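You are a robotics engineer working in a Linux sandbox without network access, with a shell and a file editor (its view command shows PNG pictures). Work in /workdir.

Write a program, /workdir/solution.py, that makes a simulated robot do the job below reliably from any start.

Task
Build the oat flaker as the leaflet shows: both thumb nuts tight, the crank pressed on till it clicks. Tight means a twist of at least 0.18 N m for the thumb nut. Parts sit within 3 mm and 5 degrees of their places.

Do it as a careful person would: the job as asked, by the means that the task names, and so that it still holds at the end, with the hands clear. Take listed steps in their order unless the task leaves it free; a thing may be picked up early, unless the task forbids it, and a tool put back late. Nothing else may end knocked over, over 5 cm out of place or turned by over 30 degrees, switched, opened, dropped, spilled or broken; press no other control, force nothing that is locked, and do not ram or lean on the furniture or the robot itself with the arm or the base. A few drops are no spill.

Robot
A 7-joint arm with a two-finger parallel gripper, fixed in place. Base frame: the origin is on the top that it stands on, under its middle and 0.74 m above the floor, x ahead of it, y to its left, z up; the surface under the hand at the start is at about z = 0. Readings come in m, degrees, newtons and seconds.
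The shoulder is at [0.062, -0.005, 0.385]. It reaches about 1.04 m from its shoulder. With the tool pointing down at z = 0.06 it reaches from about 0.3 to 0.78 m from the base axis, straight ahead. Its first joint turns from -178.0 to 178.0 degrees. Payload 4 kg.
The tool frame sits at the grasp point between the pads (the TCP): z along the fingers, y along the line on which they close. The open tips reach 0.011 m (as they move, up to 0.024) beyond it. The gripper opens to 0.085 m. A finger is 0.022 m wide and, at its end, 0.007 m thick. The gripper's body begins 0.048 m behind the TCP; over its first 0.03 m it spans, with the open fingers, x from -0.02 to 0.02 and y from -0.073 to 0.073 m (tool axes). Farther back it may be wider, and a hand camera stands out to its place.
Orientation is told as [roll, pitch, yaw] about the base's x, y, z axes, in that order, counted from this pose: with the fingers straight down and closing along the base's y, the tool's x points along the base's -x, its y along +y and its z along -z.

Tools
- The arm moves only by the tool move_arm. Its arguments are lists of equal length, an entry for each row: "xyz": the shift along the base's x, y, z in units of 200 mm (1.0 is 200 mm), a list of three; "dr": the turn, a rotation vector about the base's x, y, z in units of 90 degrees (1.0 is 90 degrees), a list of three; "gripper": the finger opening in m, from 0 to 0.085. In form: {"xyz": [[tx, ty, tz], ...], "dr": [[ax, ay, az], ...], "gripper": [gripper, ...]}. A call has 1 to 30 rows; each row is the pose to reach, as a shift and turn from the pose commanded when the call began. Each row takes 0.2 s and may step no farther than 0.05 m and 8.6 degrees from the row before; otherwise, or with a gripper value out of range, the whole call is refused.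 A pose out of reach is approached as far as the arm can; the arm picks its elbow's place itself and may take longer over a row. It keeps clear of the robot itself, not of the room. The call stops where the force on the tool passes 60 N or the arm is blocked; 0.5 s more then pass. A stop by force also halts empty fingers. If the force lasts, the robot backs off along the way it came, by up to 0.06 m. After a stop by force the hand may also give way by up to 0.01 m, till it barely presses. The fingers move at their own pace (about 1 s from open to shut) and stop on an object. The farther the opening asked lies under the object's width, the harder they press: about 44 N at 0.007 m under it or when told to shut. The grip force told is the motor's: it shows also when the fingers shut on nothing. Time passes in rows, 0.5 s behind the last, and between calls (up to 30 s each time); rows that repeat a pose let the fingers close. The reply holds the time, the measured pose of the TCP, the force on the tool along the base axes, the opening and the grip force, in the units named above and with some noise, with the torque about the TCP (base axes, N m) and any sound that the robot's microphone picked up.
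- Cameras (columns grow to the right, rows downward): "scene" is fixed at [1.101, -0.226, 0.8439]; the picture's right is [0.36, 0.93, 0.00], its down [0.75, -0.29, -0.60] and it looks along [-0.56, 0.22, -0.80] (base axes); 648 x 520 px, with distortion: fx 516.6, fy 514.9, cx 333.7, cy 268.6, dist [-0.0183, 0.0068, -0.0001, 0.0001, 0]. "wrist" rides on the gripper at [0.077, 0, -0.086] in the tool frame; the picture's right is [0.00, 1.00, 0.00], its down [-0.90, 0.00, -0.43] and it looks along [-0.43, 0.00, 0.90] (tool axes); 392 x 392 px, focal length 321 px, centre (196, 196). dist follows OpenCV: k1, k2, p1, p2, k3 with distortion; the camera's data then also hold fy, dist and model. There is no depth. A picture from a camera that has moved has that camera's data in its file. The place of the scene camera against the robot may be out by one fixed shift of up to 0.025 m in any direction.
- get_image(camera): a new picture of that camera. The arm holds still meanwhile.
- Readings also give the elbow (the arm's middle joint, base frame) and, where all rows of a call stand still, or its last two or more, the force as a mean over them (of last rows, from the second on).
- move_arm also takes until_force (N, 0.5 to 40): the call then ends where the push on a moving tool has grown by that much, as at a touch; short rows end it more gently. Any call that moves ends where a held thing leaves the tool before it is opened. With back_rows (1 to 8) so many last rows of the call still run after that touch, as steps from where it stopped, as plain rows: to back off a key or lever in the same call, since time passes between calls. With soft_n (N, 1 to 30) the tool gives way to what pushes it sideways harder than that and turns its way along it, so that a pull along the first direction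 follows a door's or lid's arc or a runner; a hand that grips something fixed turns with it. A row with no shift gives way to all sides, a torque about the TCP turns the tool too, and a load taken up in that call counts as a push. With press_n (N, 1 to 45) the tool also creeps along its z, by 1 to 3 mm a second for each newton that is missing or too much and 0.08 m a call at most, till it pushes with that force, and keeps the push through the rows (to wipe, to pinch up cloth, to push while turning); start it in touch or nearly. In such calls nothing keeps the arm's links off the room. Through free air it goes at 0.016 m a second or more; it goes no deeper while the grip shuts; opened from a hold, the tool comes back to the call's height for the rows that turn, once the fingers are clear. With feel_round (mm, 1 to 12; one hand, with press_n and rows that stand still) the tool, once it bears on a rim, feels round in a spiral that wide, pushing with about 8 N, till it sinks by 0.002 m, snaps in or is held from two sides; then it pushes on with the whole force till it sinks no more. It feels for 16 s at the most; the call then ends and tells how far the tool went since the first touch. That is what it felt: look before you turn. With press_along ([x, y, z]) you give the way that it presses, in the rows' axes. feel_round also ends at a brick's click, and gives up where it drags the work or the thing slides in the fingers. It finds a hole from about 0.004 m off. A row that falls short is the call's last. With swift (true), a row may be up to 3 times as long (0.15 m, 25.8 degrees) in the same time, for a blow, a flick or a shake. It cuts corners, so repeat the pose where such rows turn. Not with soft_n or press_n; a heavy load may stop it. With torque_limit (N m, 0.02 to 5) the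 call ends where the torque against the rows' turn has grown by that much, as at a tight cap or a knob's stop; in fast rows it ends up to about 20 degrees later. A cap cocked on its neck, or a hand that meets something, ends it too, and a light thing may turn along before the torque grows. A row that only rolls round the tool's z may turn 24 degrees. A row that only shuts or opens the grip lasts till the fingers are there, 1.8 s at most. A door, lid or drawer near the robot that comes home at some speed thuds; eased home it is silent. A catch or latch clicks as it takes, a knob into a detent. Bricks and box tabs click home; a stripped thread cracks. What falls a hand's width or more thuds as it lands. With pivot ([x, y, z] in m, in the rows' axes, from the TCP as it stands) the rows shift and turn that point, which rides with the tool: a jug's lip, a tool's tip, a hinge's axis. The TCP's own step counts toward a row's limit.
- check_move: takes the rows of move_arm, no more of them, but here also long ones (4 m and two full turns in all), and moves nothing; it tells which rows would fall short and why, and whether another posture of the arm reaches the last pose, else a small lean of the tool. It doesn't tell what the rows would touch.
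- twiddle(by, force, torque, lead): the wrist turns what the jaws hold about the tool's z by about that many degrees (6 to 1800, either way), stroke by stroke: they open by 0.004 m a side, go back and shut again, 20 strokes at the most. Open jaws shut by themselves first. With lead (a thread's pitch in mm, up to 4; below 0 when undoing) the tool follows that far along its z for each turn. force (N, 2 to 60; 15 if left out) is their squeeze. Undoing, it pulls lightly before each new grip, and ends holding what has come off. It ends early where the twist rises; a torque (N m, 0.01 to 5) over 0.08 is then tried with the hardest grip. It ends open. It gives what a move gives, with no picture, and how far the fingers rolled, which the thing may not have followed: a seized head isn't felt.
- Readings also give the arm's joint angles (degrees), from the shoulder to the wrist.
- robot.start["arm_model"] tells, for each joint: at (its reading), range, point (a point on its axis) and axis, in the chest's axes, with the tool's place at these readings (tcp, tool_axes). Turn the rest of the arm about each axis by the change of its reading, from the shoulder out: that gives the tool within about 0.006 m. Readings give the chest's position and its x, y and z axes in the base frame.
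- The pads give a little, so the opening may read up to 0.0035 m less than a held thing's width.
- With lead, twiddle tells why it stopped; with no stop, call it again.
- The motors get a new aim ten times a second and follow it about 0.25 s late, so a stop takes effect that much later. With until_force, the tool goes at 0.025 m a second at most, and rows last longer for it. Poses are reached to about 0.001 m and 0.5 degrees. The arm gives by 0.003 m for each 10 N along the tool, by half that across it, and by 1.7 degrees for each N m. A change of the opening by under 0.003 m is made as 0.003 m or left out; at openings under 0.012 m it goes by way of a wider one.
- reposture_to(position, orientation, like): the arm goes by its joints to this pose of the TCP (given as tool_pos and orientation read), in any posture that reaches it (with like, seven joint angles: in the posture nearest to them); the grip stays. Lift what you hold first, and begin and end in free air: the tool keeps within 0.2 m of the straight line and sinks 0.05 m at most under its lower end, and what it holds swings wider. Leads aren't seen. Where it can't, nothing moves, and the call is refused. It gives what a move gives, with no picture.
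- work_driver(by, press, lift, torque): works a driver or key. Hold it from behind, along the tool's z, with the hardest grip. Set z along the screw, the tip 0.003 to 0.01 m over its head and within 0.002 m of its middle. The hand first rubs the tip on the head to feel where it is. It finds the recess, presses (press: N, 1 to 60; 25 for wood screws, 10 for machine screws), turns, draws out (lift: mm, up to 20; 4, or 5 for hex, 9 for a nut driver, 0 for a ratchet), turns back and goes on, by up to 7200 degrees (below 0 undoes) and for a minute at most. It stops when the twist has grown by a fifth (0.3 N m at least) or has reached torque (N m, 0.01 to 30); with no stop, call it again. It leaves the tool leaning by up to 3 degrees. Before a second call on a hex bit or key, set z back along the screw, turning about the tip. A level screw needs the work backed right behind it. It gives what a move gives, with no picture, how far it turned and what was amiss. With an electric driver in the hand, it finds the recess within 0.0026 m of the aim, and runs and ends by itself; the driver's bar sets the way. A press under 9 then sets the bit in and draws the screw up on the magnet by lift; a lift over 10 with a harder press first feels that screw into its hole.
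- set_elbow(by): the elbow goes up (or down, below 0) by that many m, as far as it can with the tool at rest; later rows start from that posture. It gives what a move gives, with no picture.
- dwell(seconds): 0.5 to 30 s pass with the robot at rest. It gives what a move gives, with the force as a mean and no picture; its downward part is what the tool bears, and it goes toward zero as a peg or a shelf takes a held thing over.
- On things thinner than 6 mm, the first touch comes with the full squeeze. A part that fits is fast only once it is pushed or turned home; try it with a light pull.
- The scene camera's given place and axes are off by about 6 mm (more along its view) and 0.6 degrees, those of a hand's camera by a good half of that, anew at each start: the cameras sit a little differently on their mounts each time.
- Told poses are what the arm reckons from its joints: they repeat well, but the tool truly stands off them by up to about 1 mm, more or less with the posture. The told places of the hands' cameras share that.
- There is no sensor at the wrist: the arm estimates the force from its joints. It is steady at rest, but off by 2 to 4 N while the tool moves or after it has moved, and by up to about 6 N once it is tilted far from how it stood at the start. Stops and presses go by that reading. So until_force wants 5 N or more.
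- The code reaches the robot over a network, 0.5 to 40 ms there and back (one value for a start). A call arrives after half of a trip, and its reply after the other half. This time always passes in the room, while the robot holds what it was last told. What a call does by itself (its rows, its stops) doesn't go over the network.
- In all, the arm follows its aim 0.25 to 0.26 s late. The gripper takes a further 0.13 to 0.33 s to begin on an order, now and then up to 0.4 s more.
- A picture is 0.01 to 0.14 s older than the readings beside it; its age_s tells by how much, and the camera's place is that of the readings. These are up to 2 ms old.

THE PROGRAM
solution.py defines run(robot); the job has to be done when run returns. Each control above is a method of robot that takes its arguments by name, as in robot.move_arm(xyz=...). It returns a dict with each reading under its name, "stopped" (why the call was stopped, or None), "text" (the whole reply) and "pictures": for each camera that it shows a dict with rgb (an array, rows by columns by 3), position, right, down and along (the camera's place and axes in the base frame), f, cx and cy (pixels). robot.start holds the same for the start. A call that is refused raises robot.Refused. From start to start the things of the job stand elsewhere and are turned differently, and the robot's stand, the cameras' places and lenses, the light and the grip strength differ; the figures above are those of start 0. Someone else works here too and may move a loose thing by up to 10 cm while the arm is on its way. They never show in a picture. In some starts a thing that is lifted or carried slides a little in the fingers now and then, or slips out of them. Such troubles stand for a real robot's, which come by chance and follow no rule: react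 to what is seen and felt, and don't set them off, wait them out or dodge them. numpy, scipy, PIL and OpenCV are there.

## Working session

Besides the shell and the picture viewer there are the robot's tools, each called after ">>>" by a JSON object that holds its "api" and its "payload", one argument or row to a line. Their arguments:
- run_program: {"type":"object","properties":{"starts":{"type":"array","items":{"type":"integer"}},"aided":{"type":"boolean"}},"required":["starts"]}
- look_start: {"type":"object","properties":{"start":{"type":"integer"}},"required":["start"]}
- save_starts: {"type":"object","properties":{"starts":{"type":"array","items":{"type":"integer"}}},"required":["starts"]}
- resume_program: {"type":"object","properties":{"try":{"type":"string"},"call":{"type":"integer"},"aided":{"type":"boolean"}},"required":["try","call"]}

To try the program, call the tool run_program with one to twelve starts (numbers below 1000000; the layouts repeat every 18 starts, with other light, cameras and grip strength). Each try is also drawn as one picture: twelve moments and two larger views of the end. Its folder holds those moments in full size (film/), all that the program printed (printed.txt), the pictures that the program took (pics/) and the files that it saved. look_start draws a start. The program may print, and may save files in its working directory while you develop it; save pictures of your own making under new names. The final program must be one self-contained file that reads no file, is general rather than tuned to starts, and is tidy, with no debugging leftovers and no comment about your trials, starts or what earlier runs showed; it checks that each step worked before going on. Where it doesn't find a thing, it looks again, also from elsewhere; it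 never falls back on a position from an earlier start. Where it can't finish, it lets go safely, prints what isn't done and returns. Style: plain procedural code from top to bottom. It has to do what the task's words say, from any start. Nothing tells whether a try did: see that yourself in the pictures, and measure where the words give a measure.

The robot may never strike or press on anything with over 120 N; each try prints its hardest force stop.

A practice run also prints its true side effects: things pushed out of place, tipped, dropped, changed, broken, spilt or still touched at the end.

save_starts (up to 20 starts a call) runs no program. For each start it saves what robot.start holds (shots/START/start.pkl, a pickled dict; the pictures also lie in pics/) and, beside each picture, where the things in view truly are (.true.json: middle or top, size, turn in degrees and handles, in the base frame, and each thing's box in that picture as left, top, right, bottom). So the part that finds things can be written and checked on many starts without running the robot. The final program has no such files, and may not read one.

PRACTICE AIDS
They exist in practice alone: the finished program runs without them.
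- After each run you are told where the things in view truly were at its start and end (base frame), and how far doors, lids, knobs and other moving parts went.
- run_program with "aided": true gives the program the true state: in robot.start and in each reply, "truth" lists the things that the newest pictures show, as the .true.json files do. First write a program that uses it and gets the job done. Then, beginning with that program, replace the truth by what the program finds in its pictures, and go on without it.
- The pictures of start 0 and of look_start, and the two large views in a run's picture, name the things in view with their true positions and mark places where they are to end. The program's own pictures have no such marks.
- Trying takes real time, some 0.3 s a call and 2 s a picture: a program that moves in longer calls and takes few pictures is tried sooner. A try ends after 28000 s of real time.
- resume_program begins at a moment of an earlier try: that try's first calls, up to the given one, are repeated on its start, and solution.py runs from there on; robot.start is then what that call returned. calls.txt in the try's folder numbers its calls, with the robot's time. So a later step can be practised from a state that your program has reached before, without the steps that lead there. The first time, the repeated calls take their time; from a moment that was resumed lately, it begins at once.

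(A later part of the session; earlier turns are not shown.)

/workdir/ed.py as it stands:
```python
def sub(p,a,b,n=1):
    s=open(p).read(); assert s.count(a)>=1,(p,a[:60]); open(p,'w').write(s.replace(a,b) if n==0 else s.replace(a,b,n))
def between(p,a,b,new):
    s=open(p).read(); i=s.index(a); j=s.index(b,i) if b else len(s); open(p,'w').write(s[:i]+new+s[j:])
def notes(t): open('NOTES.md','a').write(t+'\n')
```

```bash
cd /workdir; python -c "
from ed import *
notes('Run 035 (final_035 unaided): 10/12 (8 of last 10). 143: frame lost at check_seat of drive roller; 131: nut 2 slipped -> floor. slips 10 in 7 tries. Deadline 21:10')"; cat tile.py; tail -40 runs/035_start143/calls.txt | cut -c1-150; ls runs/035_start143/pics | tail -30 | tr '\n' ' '
```

```text
"""tile.py RUN call,call,.. [columns]: wrist pictures of a final-build run by call number"""
import sys,cv2,numpy as np,glob
run=sys.argv[1]; ns=sys.argv[2].split(','); C=int(sys.argv[3]) if len(sys.argv)>3 else 4
calls=[l.split()[0] for l in open(f'runs/{run}/calls.txt') if 'get_image' in l]
fs=sorted(glob.glob(f'runs/{run}/pics/*_wrist.png'),key=lambda p:int(p.split('/')[-1].split('_')[0]))[1:]
print(len(calls),len(fs))
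ims=[]
for n in ns:
    im=cv2.imread(fs[calls.index(n)]); cv2.putText(im,n,(5,20),0,0.7,(0,0,255),2); ims.append(im)
while len(ims)%C: ims.append(ims[0]*0)
cv2.imwrite('tmp/v.png',np.vstack([np.hstack(ims[i:i+C]) for i in range(0,len(ims),C)]))
174 317.0 s move_arm
175 318.1 s move_arm
176 319.6 s move_arm
177 321.1 s move_arm
178 321.1 s get_image
179 323.5 s move_arm
180 323.5 s get_image
181 327.0 s reposture_to
182 327.0 s get_image
183 329.0 s move_arm
184 329.0 s get_image
185 332.5 s move_arm
186 340.1 s reposture_to
187 340.1 s get_image
188 340.9 s move_arm
189 344.0 s move_arm
190 345.6 s move_arm
191 347.3 s move_arm
192 347.3 s get_image
193 351.8 s move_arm
194 354.9 s reposture_to
195 357.7 s reposture_to
196 359.2 s move_arm
197 360.5 s move_arm
198 362.2 s move_arm
199 362.2 s get_image
200 363.1 s move_arm
201 365.6 s move_arm
202 365.6 s get_image
203 366.6 s move_arm
204 367.3 s move_arm
205 368.8 s move_arm
206 379.1 s move_arm
207 379.1 s get_image
208 379.9 s move_arm
209 380.6 s move_arm
210 382.6 s move_arm
211 384.1 s move_arm
212 416.6 s move_arm
213 418.3 s move_arm
177_wrist.json 177_wrist.png 179_wrist.json 179_wrist.png 183_wrist.json 183_wrist.png 189_wrist.json 189_wrist.png 194_wrist.json 194_wrist.png 198_wrist.json 198_wrist.png 205_wrist.json 205_wrist.png 207_wrist.json 207_wrist.png 210_wrist.json 210_wrist.png 212_wrist.json 212_wrist.png 215_wrist.json 215_wrist.png 221_wrist.json 221_wrist.png 228_wrist.json 228_wrist.png 232_wrist.json 232_wrist.png 237_wrist.json 237_wrist.png 
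```

```bash
cd /workdir && ls && wc -l src/* solution.py
```

```text
both.sh
build.py
dev.py
dev_collect.py
dev_log.py
e1.py
e2.py
e3.py
e4.py
e5.py
e6.py
e7.py
e8.py
ed.py
kin.py
lg.sh
lib0.py
measure.py
mk.sh
mkgrips.py
mkset.py
p1.py
p2.py
p3.py
p4.py
p50.py
p51.py
p52.py
p53.py
p54.py
p55.py
p56.py
p57.py
p58.py
pics
runs
scan.sh
shots
solution.py
src
start0
t1.py
t10.py
t11.py
t12.py
t13.py
t14.py
t15.py
t16.py
t17.py
t18.py
t19.py
t2.py
t20.py
t21.py
t22.py
t23.py
t24.py
t25.py
t26.py
t27.py
t28.py
t29.py
t3.py
t30.py
t31.py
t32.py
t33.py
t34.py
t34b.py
t35.py
t36.py
t37.py
t38.py
t39.py
t4.py
t40.py
t41.py
t42.py
t43.py
t44.py
t45.py
t46.py
t47.py
t48.py
t49.py
t5.py
t50.py
t51.py
t52.py
t53.py
t54.py
t55.py
t56.py
t6.py
t7.py
t8.py
t9.py
tile.py
tl.py
tmp
wrap.py
   221 src/10_geometry.py
   184 src/20_parts.py
   297 src/30_arm.py
   206 src/40_camera.py
   145 src/50_fit.py
   299 src/60_search.py
   323 src/70_grips.py
   215 src/80_watching.py
   221 src/85_handling.py
   104 src/86_nudging.py
   106 src/87_fastening.py
    84 src/90_main.py
  2405 solution.py
  4810 total
NOTE: 024_start12 was NOT a clean success: nut 2 fell off the stud at first twiddle (false slide -> not deep enough), then went on upside down. -> always feel to contact + feel_round for nuts
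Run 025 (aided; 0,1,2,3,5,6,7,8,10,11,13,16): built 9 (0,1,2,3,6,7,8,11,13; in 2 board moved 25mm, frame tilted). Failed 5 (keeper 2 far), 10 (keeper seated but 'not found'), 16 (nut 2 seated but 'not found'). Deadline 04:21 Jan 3
025 findings: rolled grips do NOT self-straighten (15deg: stays skewed in pads, 22deg: far finger misses keeper) -> drag far parts nearer instead
025: start 16: frame+board dragged ~20mm during nut 2 (feel_round tipped frame, twiddle off-centre) -> track frame between twiddles, locate_frame after failures, resurvey board when frame moved. start 2: late shove (loaded frame) slid the board -> shove only early. start 10: keeper fell into seat -> check seats when lost over frame
025 more: keeper accepted while still on pin tops (release 5.5+near 2.8) -> go to true seat; restore orientation after feel_round; arm lateral stiffness ~1N/mm; frame has 2mm feet (tilts when 2 feet are off board); see_frame good q>=.62, bad up to .65 -> multi-start; scoop false slide in 025_7 #41; crank grip q low in 025_2 #580,#637
implemented all 025 fixes (no rolls, drags longer, shove heights/repeat, see_frame multi-start, follow_board, work_in straighten, screw_down tracking, lost_at_seat); backup tmp/src_025
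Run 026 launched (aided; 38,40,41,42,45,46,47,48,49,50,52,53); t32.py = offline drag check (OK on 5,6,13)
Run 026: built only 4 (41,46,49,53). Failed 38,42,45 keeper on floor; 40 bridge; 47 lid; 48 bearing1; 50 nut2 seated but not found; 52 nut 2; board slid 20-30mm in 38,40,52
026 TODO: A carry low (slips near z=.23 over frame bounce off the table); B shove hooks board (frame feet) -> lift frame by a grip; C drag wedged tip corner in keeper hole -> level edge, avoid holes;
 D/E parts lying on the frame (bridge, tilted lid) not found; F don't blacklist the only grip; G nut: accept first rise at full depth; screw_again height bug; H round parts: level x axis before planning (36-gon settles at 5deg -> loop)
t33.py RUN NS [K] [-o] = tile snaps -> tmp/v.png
after 026: implemented G, H, D/E wiring in locate, see_grip slide needs q>SURE
implemented A carry(), B steady_frame by grip, C drag level edges; scoop enters from the front (out=93), scoop in which_way_round; judge penalises mid-air; t36.py = why no plan
Run 027 launched (aided; 54,56,57,58,59,60,63,65,66,67,68,70), backup tmp/src_027; t37.py (drag | 0 | 1) offline carry/drag; t17 steady_frame
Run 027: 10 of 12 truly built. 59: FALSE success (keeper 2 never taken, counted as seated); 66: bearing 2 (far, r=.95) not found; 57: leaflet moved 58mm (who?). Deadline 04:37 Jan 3
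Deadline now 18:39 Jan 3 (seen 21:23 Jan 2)
after 027: ground_tones (board+table), unclipping, 'stands out', buried penalty in judge; t42.py 0|1 [runs] = survey regression on 36 recorded runs (11 min; SRC=tmp/src_027 for old)
find_missing (two passes, 12 places); crank approach 2.5mm aside (finger corner landed on its arm). Regression t42: all 36 surveys OK
027_57 was NOT clean: wrist leant on something (up to 169 N!) 4x while going for nut 2; leaflet moved 58mm -> investigate
cause in 57: find_leaflet 81mm off along its length (local optimum)
find_leaflet: dense silhouette search + views of its ends; follow_board also after a bump
Run 029 launched (aided; 72,73,75,77,79,80,82,84,85,87,88,89), backup tmp/src_029; install tries 24. ALWAYS grep logs for 'leant|blocked' (bash scan.sh 029)
Run 029: all 12 built by true end positions, no stops/side effects (nut hidden in 72,73; idle roller in 85 -> check logs)
after 029: withdraw(), operator messages for slips and knocks in note()
applied after 033: crank slide +1.6, seats out (0.5,2), press_on pull test, holding>1mm, bring_to_seat lag
Run 034 launched (dev aided; 98,96,100,103,94,91,95,105), backup tmp/src_034; afterwards: build.py --final + 12 fresh unaided (>=126)
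Run 034: 7/8 built; 95 bearing 2 not found (at .509,.002 untouched); 96 long (1928 s; idle roller yaw 174 vs -179?)
after 034: blown-out pixels neutral for white/steel; inspect alternatives within 0.14 m
034: single-view see_frame jumps 8mm with scoop (only corner in view; 94,105) and false-fails (91 roller,103 crank) -> t56.py stats
see_frame: lone view with <100 contour samples ignored
Run 035 launched (FINAL build tmp/final_035.py, unaided; 127,133,134,138,141,143,131,136,139,128,132,142)
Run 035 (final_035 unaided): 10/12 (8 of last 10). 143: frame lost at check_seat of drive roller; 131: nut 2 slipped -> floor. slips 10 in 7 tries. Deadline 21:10
```

```bash
cd /workdir && ls runs | tail -30 && ls runs/035_start143 | head && cat runs/035_start143/printed.txt | tail -20; cat runs/035_start131/printed.txt | tail -20
```

```text
030_start117
030_start118
030_start119
030_start121
030_start122
030_start124
031_start118
031_start121
032_start118
033_start118
034_start100
034_start103
034_start105
034_start91
034_start94
034_start95
034_start96
034_start98
035_start127
035_start128
035_start131
035_start132
035_start133
035_start134
035_start136
035_start138
035_start139
035_start141
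035_start142
035_start143
calls.txt
film
film.png
pics
printed.txt
solution.py
Stopped: the frame is lost. Not fitted: drive roller, keeper 1, keeper 2, bridge, nut 1, nut 2, hopper, lid, crank
The nut has slipped out of the fingers.
Stopped: the nut was not found. Not fitted: nut 2, hopper, lid, crank
```

```bash
cd /workdir && cat src/10_geometry.py src/20_parts.py
```

```text
"""Builds the oat flaker as its leaflet shows.

Every part is described by a few convex solids. These serve to fit the part's outline
in the wrist camera's pictures, and to plan grips and paths that touch nothing else.
A pose is a 4 x 4 matrix; lengths are in metres unless they are marked as mm.
"""
import functools
import itertools

import cv2
import numpy as np
from scipy.spatial.transform import Rotation

MM = 0.001
X, Y, Z = np.eye(3)


# ---------------------------------------------------------------- poses

def unit(v):
    v = np.asarray(v, float)
    return v / np.maximum(np.linalg.norm(v, axis=-1, keepdims=True), 1e-12)


def pose(position=(0, 0, 0), rotation=None):
    T = np.eye(4)
    T[:3, 3] = position
    if rotation is not None:
        T[:3, :3] = rotation
    return T


def spin(axis, degrees):
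    return Rotation.from_rotvec(unit(axis) * degrees, degrees=True).as_matrix()


def turn(axis, degrees):
    return pose(rotation=spin(axis, degrees))


def shifted(T, shift):
    return pose(shift) @ T


def inverse(T):
    return pose(-T[:3, 3] @ T[:3, :3], T[:3, :3].T)


def apply(T, points):
    return np.asarray(points) @ T[:3, :3].T + T[:3, 3]


def difference(A, B):
    """The turn (rotation vector, radians) and the shift that lead from pose B to pose A."""
    return np.r_[Rotation.from_matrix(A[:3, :3] @ B[:3, :3].T).as_rotvec(), A[:3, 3] - B[:3, 3]]


def nudged(T, step):
    return pose(T[:3, 3] + step[3:], Rotation.from_rotvec(step[:3]).as_matrix() @ T[:3, :3])


def gap(A, B):
    """Distance and angle (degrees) between two poses."""
    d = difference(A, B)
    return np.linalg.norm(d[3:]), np.degrees(np.linalg.norm(d[:3]))


def angle(a, b):
    return np.degrees(np.arccos(np.clip(unit(a) @ unit(b), -1, 1)))


def aligning(a, b):
    """The smallest rotation that takes direction a to direction b."""
    axis = np.cross(a, b)
    if np.linalg.norm(axis) < 1e-9:
        axis = np.cross(a, X if abs(unit(a)[0]) < 0.9 else Y)
    return spin(axis, angle(a, b))


def heading(degrees):
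    return spin(Z, degrees) @ X


# ---------------------------------------------------------------- solids and models

COLOURS = ["wood", "brass", "green", "red", "white", "steel", "black", "board"]


def solid(ring_a, ring_b, colour="black"):
    """A convex solid between two rings of corners (mm): its faces and its edges."""
    a, b = np.array(ring_a) * MM, np.array(ring_b) * MM
    n = len(a)
    corners = np.vstack([a, b])
    cap = np.cross(a[1] - a[0], a[2] - a[1])
    normals = unit(np.vstack([np.cross(np.roll(a, -1, 0) - a, b - a), cap, cap]))
    anchors = np.vstack([a, a[0], b[0]])
    normals *= np.sign(((anchors - corners.mean(0)) * normals).sum(1))[:, None]
    edges = []
    for i in range(n):
        j = (i + 1) % n
        edges += [(a[i], a[j], normals[i], normals[n]), (b[i], b[j], normals[i], normals[n + 1]),
                  (a[j], b[j], normals[i], normals[j])]
    return {"corners": corners, "normals": normals, "offsets": (normals * anchors).sum(1),
            "edges": edges, "colour": COLOURS.index(colour)}


def box(xs, ys, zs, colour="black"):
    ring = [(xs[0], ys[0]), (xs[1], ys[0]), (xs[1], ys[1]), (xs[0], ys[1])]
    return solid([(x, y, zs[0]) for x, y in ring], [(x, y, zs[1]) for x, y in ring], colour)


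def circle(centre, axis, radius, sides=24):
    a = np.arange(sides)[:, None] * 2 * np.pi / sides
    u = unit(np.cross(axis, X if abs(axis[0]) < 0.9 else Y))
    return np.asarray(centre) + radius * 1.005 * (np.cos(a) * u + np.sin(a) * np.cross(axis, u))


def cone(origin, axis, span, radii, colour="black", sides=24):
    radii = np.broadcast_to(radii, 2)
    return solid(*[circle(origin + axis * s, axis, r, sides) for s, r in zip(span, radii)], colour)


def rounded(xs, ys, z, radius):
    """The corners of a level rectangle with rounded corners."""
    centres = [(xs[1] - radius, ys[1] - radius), (xs[0] + radius, ys[1] - radius),
               (xs[0] + radius, ys[0] + radius), (xs[1] - radius, ys[0] + radius)]
    return np.array([(x, y, z) + radius * heading(90 * k + a)
                     for k, (x, y) in enumerate(centres) for a in (0, 22.5, 45, 67.5, 90)])


def distance(shape, points):
    """How far points in a model's own frame lie outside it (below zero: inside)."""
    depth = points @ shape["normals"].T - shape["offsets"]
    return np.maximum.reduceat(depth, shape["starts"], axis=1).min(1)


def model(solids, rims=(), spacing=2.0 * MM):
    """Joins solids and the rims of their holes (ring, face normal); samples all true edges."""
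    corners = np.vstack([s["corners"] for s in solids])
    middle = (corners.min(0) + corners.max(0)) / 2
    shape = {"solids": solids, "corners": corners, "middle": middle,
             "radius": np.linalg.norm(corners - middle, axis=1).max(),
             "normals": np.vstack([s["normals"] for s in solids]),
             "offsets": np.concatenate([s["offsets"] for s in solids]),
             "starts": np.cumsum([0] + [len(s["normals"]) for s in solids[:-1]])}
    edges = [e + (s["colour"],) for s in solids for e in s["edges"]]
    for ring, normal in rims:
        edges += [(a * MM, b * MM, normal, normal, 0) for a, b in zip(ring, np.roll(ring, -1, 0))]
    rows = []
    for a, b, first, second, colour in edges:
        count = max(1, round(np.linalg.norm(b - a) / spacing + 0.01))
        along = (np.arange(count)[:, None] + 0.5) / count
        rows.append(np.c_[a + along * (b - a), np.tile(np.r_[unit(b - a), first, second, colour], (count, 1))])
    point, tangent, first, second, colour = np.split(np.vstack(rows), [3, 6, 9, 12], axis=1)
    bend = (first * second).sum(1)
    rim, sharp = bend > 0.9999, bend < 0.85

    def inside(a, b):
        return distance(shape, point + 0.2 * MM * (a * first + b * second)) < 0

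    beside = inside(1, -1).astype(int) + inside(-1, 1)
    seam = sharp & ((beside == 2) | ((beside == 1) & ~inside(1, 1)))
    keep = rim | ~(seam | (distance(shape, point) < -0.1 * MM))
    shape.update(point=point[keep], tangent=tangent[keep], first=first[keep], second=second[keep],
                 crease=(sharp | rim)[keep], rim=rim[keep], colour=colour[keep, 0])
    return shape


def joined(shape, other, T):
    """A model with another one fixed to it at a pose."""
    R, normals = T[:3, :3].T, other["normals"] @ T[:3, :3].T
    added = {"normals": normals, "offsets": other["offsets"] + normals @ T[:3, 3],
             "starts": other["starts"] + len(shape["normals"])}
    added.update({key: apply(T, other[key]) for key in ("corners", "point", "skin")})
    added.update({key: other[key] @ R for key in ("tangent", "first", "second")})
    added.update({key: other[key] for key in ("crease", "rim", "colour")})
    whole = {key: np.concatenate([shape[key], added[key]]) for key in added}
    points, areas, colours = other["patches"]
    whole["patches"] = [np.concatenate(both) for both in zip(shape["patches"], (apply(T, points), areas @ R, colours))]
    whole["solids"] = shape["solids"] + [{"corners": apply(T, s["corners"]), "colour": s["colour"]}
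                                         for s in other["solids"]]
    whole["middle"] = (whole["corners"].min(0) + whole["corners"].max(0)) / 2
    whole["radius"] = np.linalg.norm(whole["corners"] - whole["middle"], axis=1).max()
    return whole


def patches(shape, count=150):
    """Equal patches of a model's outer faces: their middles, area vectors and colours."""
    rows = []
    for s in shape["solids"]:
        a, b = np.split(s["corners"], 2)
        for i in range(len(a)):
            j = (i + 1) % len(a)
            for corners, face in (((a[i], a[j], b[i]), i), ((b[i], b[j], a[j]), i),
                                  ((a[i], a[j], a.mean(0)), -2), ((b[i], b[j], b.mean(0)), -1)):
                rows.append(np.r_[np.ravel(corners), s["normals"][face], s["colour"]])
    rows = np.array(rows)
    rows = rows[np.lexsort(np.round(rows[:, 9:12], 1).T)]
    area = np.cumsum(np.linalg.norm(np.cross(rows[:, 3:6] - rows[:, :3], rows[:, 6:9] - rows[:, :3]), axis=1)) / 2
    rows = rows[np.searchsorted(area, (np.arange(count) + 0.5) / count * area[-1])]
    u, v = ((np.arange(count)[:, None] + 0.5) * (0.7548777, 0.5698403) % 1).T[..., None]
    u, v = np.where(u + v > 1, 1 - u, u), np.where(u + v > 1, 1 - v, v)
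    points = rows[:, :3] * (1 - u - v) + rows[:, 3:6] * u + rows[:, 6:9] * v
    outer = distance(shape, points + 0.3 * MM * rows[:, 9:12]) > 0
    return points[outer], rows[outer, 9:12] * area[-1] / count, rows[outer, 12].astype(int)


def blocked(shape, points, eye, swell):
    """Which of the points a model, swollen by so much, hides from the eye (all in its frame)."""
    hidden = np.zeros(len(points), bool)
    rays = unit(points - eye)
    towards = shape["middle"] - eye
    near = np.flatnonzero(towards @ towards - (rays @ towards) ** 2 < (shape["radius"] + abs(swell)) ** 2)
    if len(near):
        slope = (eye - points[near]) @ shape["normals"].T
        slope[np.abs(slope) < 1e-12] = 1e-12
        t = (shape["offsets"] + swell - points[near] @ shape["normals"].T) / slope
        enter = np.maximum.reduceat(np.where(slope < 0, t, 0), shape["starts"], axis=1)
        leave = np.minimum.reduceat(np.where(slope > 0, t, 1), shape["starts"], axis=1)
        hidden[near] = (np.maximum(enter, 0) < np.minimum(leave, 1)).any(1)
    return hidden


# ---------------------------------------------------------------- the parts (mm)

ORIGIN = np.zeros(3)
BOARD_TOP = 14 * MM


def holes(axis, height, places):
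    """The rims, on both faces, of upright holes at (place along the axis, radius)."""
    return [(circle(axis * at + Z * z, Z, r), Z * side) for at, r in places for z, side in ((0, -1), (height, 1))]


def frame_model():
    solids = [box((-70, 70), (-60, 60), (0, 15.3), "black"), box((-31.2, 31.2), (38.2, 50), (15.3, 60.4), "wood")]
    for side in (-1, 1):
        solids.append(box(sorted((side * 31.2, side * 52.8)), (-49.8, 49.8), (15.3, 71.2), "wood"))
        for y, radius, top in ((-36, 2.9, 101.8), (0, 3.9, 124), (36, 2.9, 101.8)):
            foot = np.array([side * 42, y, 0])
            solids += [cone(foot, Z, (71.2, top - 1), radius, "steel", 16),
                       cone(foot, Z, (top - 1, top), (radius, radius - 1), "steel", 16)]
    return model(solids, spacing=3 * MM)


def scoop_model():
    xs, ys = (-29, 29), (-42.8, 42.8)
    return model([solid(rounded(xs, ys, 0, 4), rounded(xs, ys, 36, 4), "green"),
                  cone(Z * 20, -Y, (42.8, 52), 3.8, "wood"), cone(Z * 20, -Y, (52, 59.7), 7.9, "wood")],
                 [(rounded((-26.6, 26.6), (-40.4, 40.4), 36, 2), Z)])


def bearing_model():
    blocks = [box((-8, 8), ys, (12.5, 21), "white") for ys in ((-48, -20), (-11, 11), (20, 48))]
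    return model([box((-8, 8), (-48, 48), (0, 12.5), "white")] + blocks,
                 holes(Y, 21, ((-36, 3.5), (0, 4.5), (36, 3.5))))


def roller_model(colour, end):
    return model([cone(ORIGIN, X, (-32, 32), 15, colour), cone(ORIGIN, X, (-51.7, -32), 3.9, "steel", 16),
                  cone(ORIGIN, X, (32, end), 3.9, "steel", 16)])


def lathe_model(colour, sections, rims=()):
    return model([cone(ORIGIN, Z, span, radii, colour, 36) for span, radii in sections],
                 [(circle(Z * z, Z, r, 36), Z * side) for z, r, side in rims])


MODELS = {
    "frame": frame_model(),
    "scoop": scoop_model(),
    "bearing": bearing_model(),
    "idle roller": roller_model("steel", 51.7),
    "drive roller": roller_model("brass", 77.5),
    "keeper": model([box((-8, 8), (-48, 48), (0, 12), "black")], holes(Y, 12, ((-36, 3.5), (0, 4.5), (36, 3.5)))),
    "bridge": model([box((-56, 56), (-24, 24), (0, 8), "wood")], holes(X, 8, ((-42, 4.6), (0, 15.7), (42, 4.6)))),
    "nut": lathe_model("brass", (((0, 4), 8), ((4, 13.8), 12.7)), ((0, 4.6, -1), (13.8, 4.6, 1))),
    "hopper": lathe_model("green", (((0, 7), 14.7), ((7, 21), 20.5), ((21, 42.5), (20.5, 29)), ((42.5, 66), 29)),
                          ((66, 25.9, 1),)),
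    "lid": lathe_model("wood", (((0, 6), (23.5, 25)), ((6, 11), 29.3), ((11, 19), 8.1), ((19, 29.6), 10.8),
                                ((29.6, 31), (10.8, 9.4)))),
    "crank": model([cone(ORIGIN, X, (0, 22.2), 10, "steel"), box((16.7, 20.7), (-5.9, 5.9), (-52, 0), "steel")]
                   + [cone(-Z * 50, X, span, radii, "red") for span, radii in
                      (((20.7, 22.6), (7.8, 9.65)), ((22.6, 50.8), 9.65), ((50.8, 52.7), (9.65, 7.8)))],
                   [(circle(ORIGIN, X, 4.4), -X)]),
    "board": model([solid(*[rounded((-430, 430), (-120, 120), z, 20) for z in (0, 14)], "board")], spacing=10 * MM),
    "leaflet": model([solid(*[[(x, 0, 0), (x, 134, 265), (x, 140, 265), (x, 193, 0)] for x in (-210, 210)], "white")],
                     spacing=10 * MM),
    "table": model([box((-2000, 2000), (-2000, 2000), (-300, 0))], spacing=1),
    "stand": model([box((-115, 115), (-135, 220), (0, 103)), cone(X * 60, Z, (103, 440), 55, sides=12),
                    cone(np.array([-75, 160, 0]), Z, (103, 900), 50, sides=12)], spacing=1),
    "rest": model([box((-45, 45), (-18, 18), (0, 8))], spacing=1),
    "cradle": model([box((-12, 12), (-18, 18), (0, 4))], spacing=1),
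    "room": model([box(sorted((side * near, side * 1500)), (-700, 700), (0, high))
                   for side in (-1, 1) for near, high in ((565, 125), (800, 500))], spacing=1),
    "unknown": model([box((-520, 520), (-420, 420), (0, 275))], spacing=1),
}
ROUND = ("nut", "hopper", "lid")
KINDS = {name: name.rstrip(" 12") for name in (
    "frame", "scoop", "hopper", "crank", "drive roller", "bridge", "lid", "nut 1", "nut 2", "keeper 1", "keeper 2",
    "bearing 1", "bearing 2", "idle roller")}

FLOOR = ("table", "board")
WORLD = {}


def put(name, kind, T):
    WORLD[name] = {"kind": kind, "T": T}


def shape_of(name):
    return MODELS[WORLD[name]["kind"]]


def middle_of(name):
    return apply(WORLD[name]["T"], shape_of(name)["middle"])


def off_board(point):
    """How far a point lies beyond the board's edge, seen from above (below zero: within it)."""
    return (np.abs(apply(inverse(WORLD["board"]["T"]), point)[:2]) - (0.43, 0.12)).max()


def surface(solids, spacing):
    """Points spread over the faces of solids."""
    def between(a, b):
        count = int(np.ceil(np.linalg.norm(b - a, axis=-1).max() / spacing)) + 1
        return np.linspace(a, b, count)

    points = []
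    for s in solids:
        a, b = np.split(s["corners"], 2)
        for i in range(len(a)):
            j = (i + 1) % len(a)
            edge = between(np.array([a[i], b[i]]), np.array([a[j], b[j]]))
            points.append(between(edge[:, 0], edge[:, 1]).reshape(-1, 3))
            points += [between(edge[:, k], ring.mean(0) + 0 * edge[:, k]).reshape(-1, 3)
                       for k, ring in enumerate((a, b))]
    points = np.vstack(points)
    _, first = np.unique(np.round(points / spacing), axis=0, return_index=True)
    return np.vstack([points[first]] + [s["corners"] for s in solids if len(s["corners"]) <= 16])


def clearance(points, skip=(), limit=0.03):
    """The least distance of the points from the known things, up to the limit."""
    points = points.reshape(-1, 3)
    low, high = points.min(0) - limit, points.max(0) + limit
    least = limit
    for name, thing in WORLD.items():
        if name in skip:
            continue
        shape = MODELS[thing["kind"]]
        corners = apply(thing["T"], shape["corners"])
        a, b = corners.min(0), corners.max(0)
        if (a > high).any() or (b < low).any():
            continue
        near = points[((points > a - least) & (points < b + least)).all(1)]
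        if len(near):
            least = min(least, distance(shape, apply(inverse(thing["T"]), near)).min())
        if least < 0:
            break
    return least


# ---------------------------------------------------------------- the hand (mm, tool frame)

HAND_SHAPES = {}


def tip_reach(opening):
    """How far the finger tips stand out beyond the tool's centre."""
    return np.sqrt(0.0571 ** 2 - (opening / 2 - 0.005) ** 2) - 0.0323


def hand_shape(opening):
    """The hand at an opening: its fingers as a model, and fine and coarse points on all of it."""
    key = round(opening / MM)
    if key not in HAND_SHAPES:
        half, tip = key / 2, tip_reach(key * MM) / MM
        pads, links = [], []
        for side in (-1, 1):
            pads += [box((-11, 11), sorted((side * half, side * (half + 7.5))), (tip - 37.5, tip)),
                     box((-8, 8), sorted((side * (half + 7.5), side * (half + 13.5))), (tip - 37.5, tip - 6))]
            outline = np.float32([(half + 1, tip - 38), (half + 14, tip - 36), (half + 32, tip - 42),
                                  (63 + 0.2 * half, -62 - 0.6 * half), (60, -98), (8, -98)])
            outline = cv2.convexHull(outline)[:, 0].astype(float)
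            links.append(solid(*[[(x, side * y, z) for y, z in outline] for x in (-19.5, 19.5)]))
        palm = [(-22, -48), (22, -48), (43, -80), (43, -100), (-43, -100), (-43, -80)]
        links.append(solid(*[[(x, y, z) for y, z in palm] for x in (-19.5, 19.5)]))
        body = [cone(ORIGIN, Z, (-280, -95), 40, sides=16), box((-57, -30), (-15, 15), (-124, -83)),
                box((35, 99), (-16, 16), (-125, -80)), box((35, 81), (-48, 48), (-170, -134))]
        HAND_SHAPES[key] = {
            "model": model(pads + links, spacing=1), "whole": model(pads + links + body, spacing=1),
            "fine": np.vstack([surface(pads, 3 * MM), surface(links, 6 * MM), surface(body, 12 * MM)]),
            "coarse": np.vstack([surface(pads, 9 * MM), surface(links + body, 18 * MM)])}
    return HAND_SHAPES[key]


for part_shape in MODELS.values():
    part_shape["patches"] = patches(part_shape, 150 if part_shape["radius"] < 0.08 else 400)
    if part_shape["radius"] < 0.15:
        part_shape["skin"] = surface(part_shape["solids"], 5 * MM)
scoop_skin = MODELS["scoop"]["skin"]
MODELS["scoop"]["skin"] = scoop_skin[(np.abs(scoop_skin[:, :2]) > (0.026, 0.04)).any(1) | (scoop_skin[:, 2] < MM)]
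BARE_FRAME = MODELS["frame"]
```

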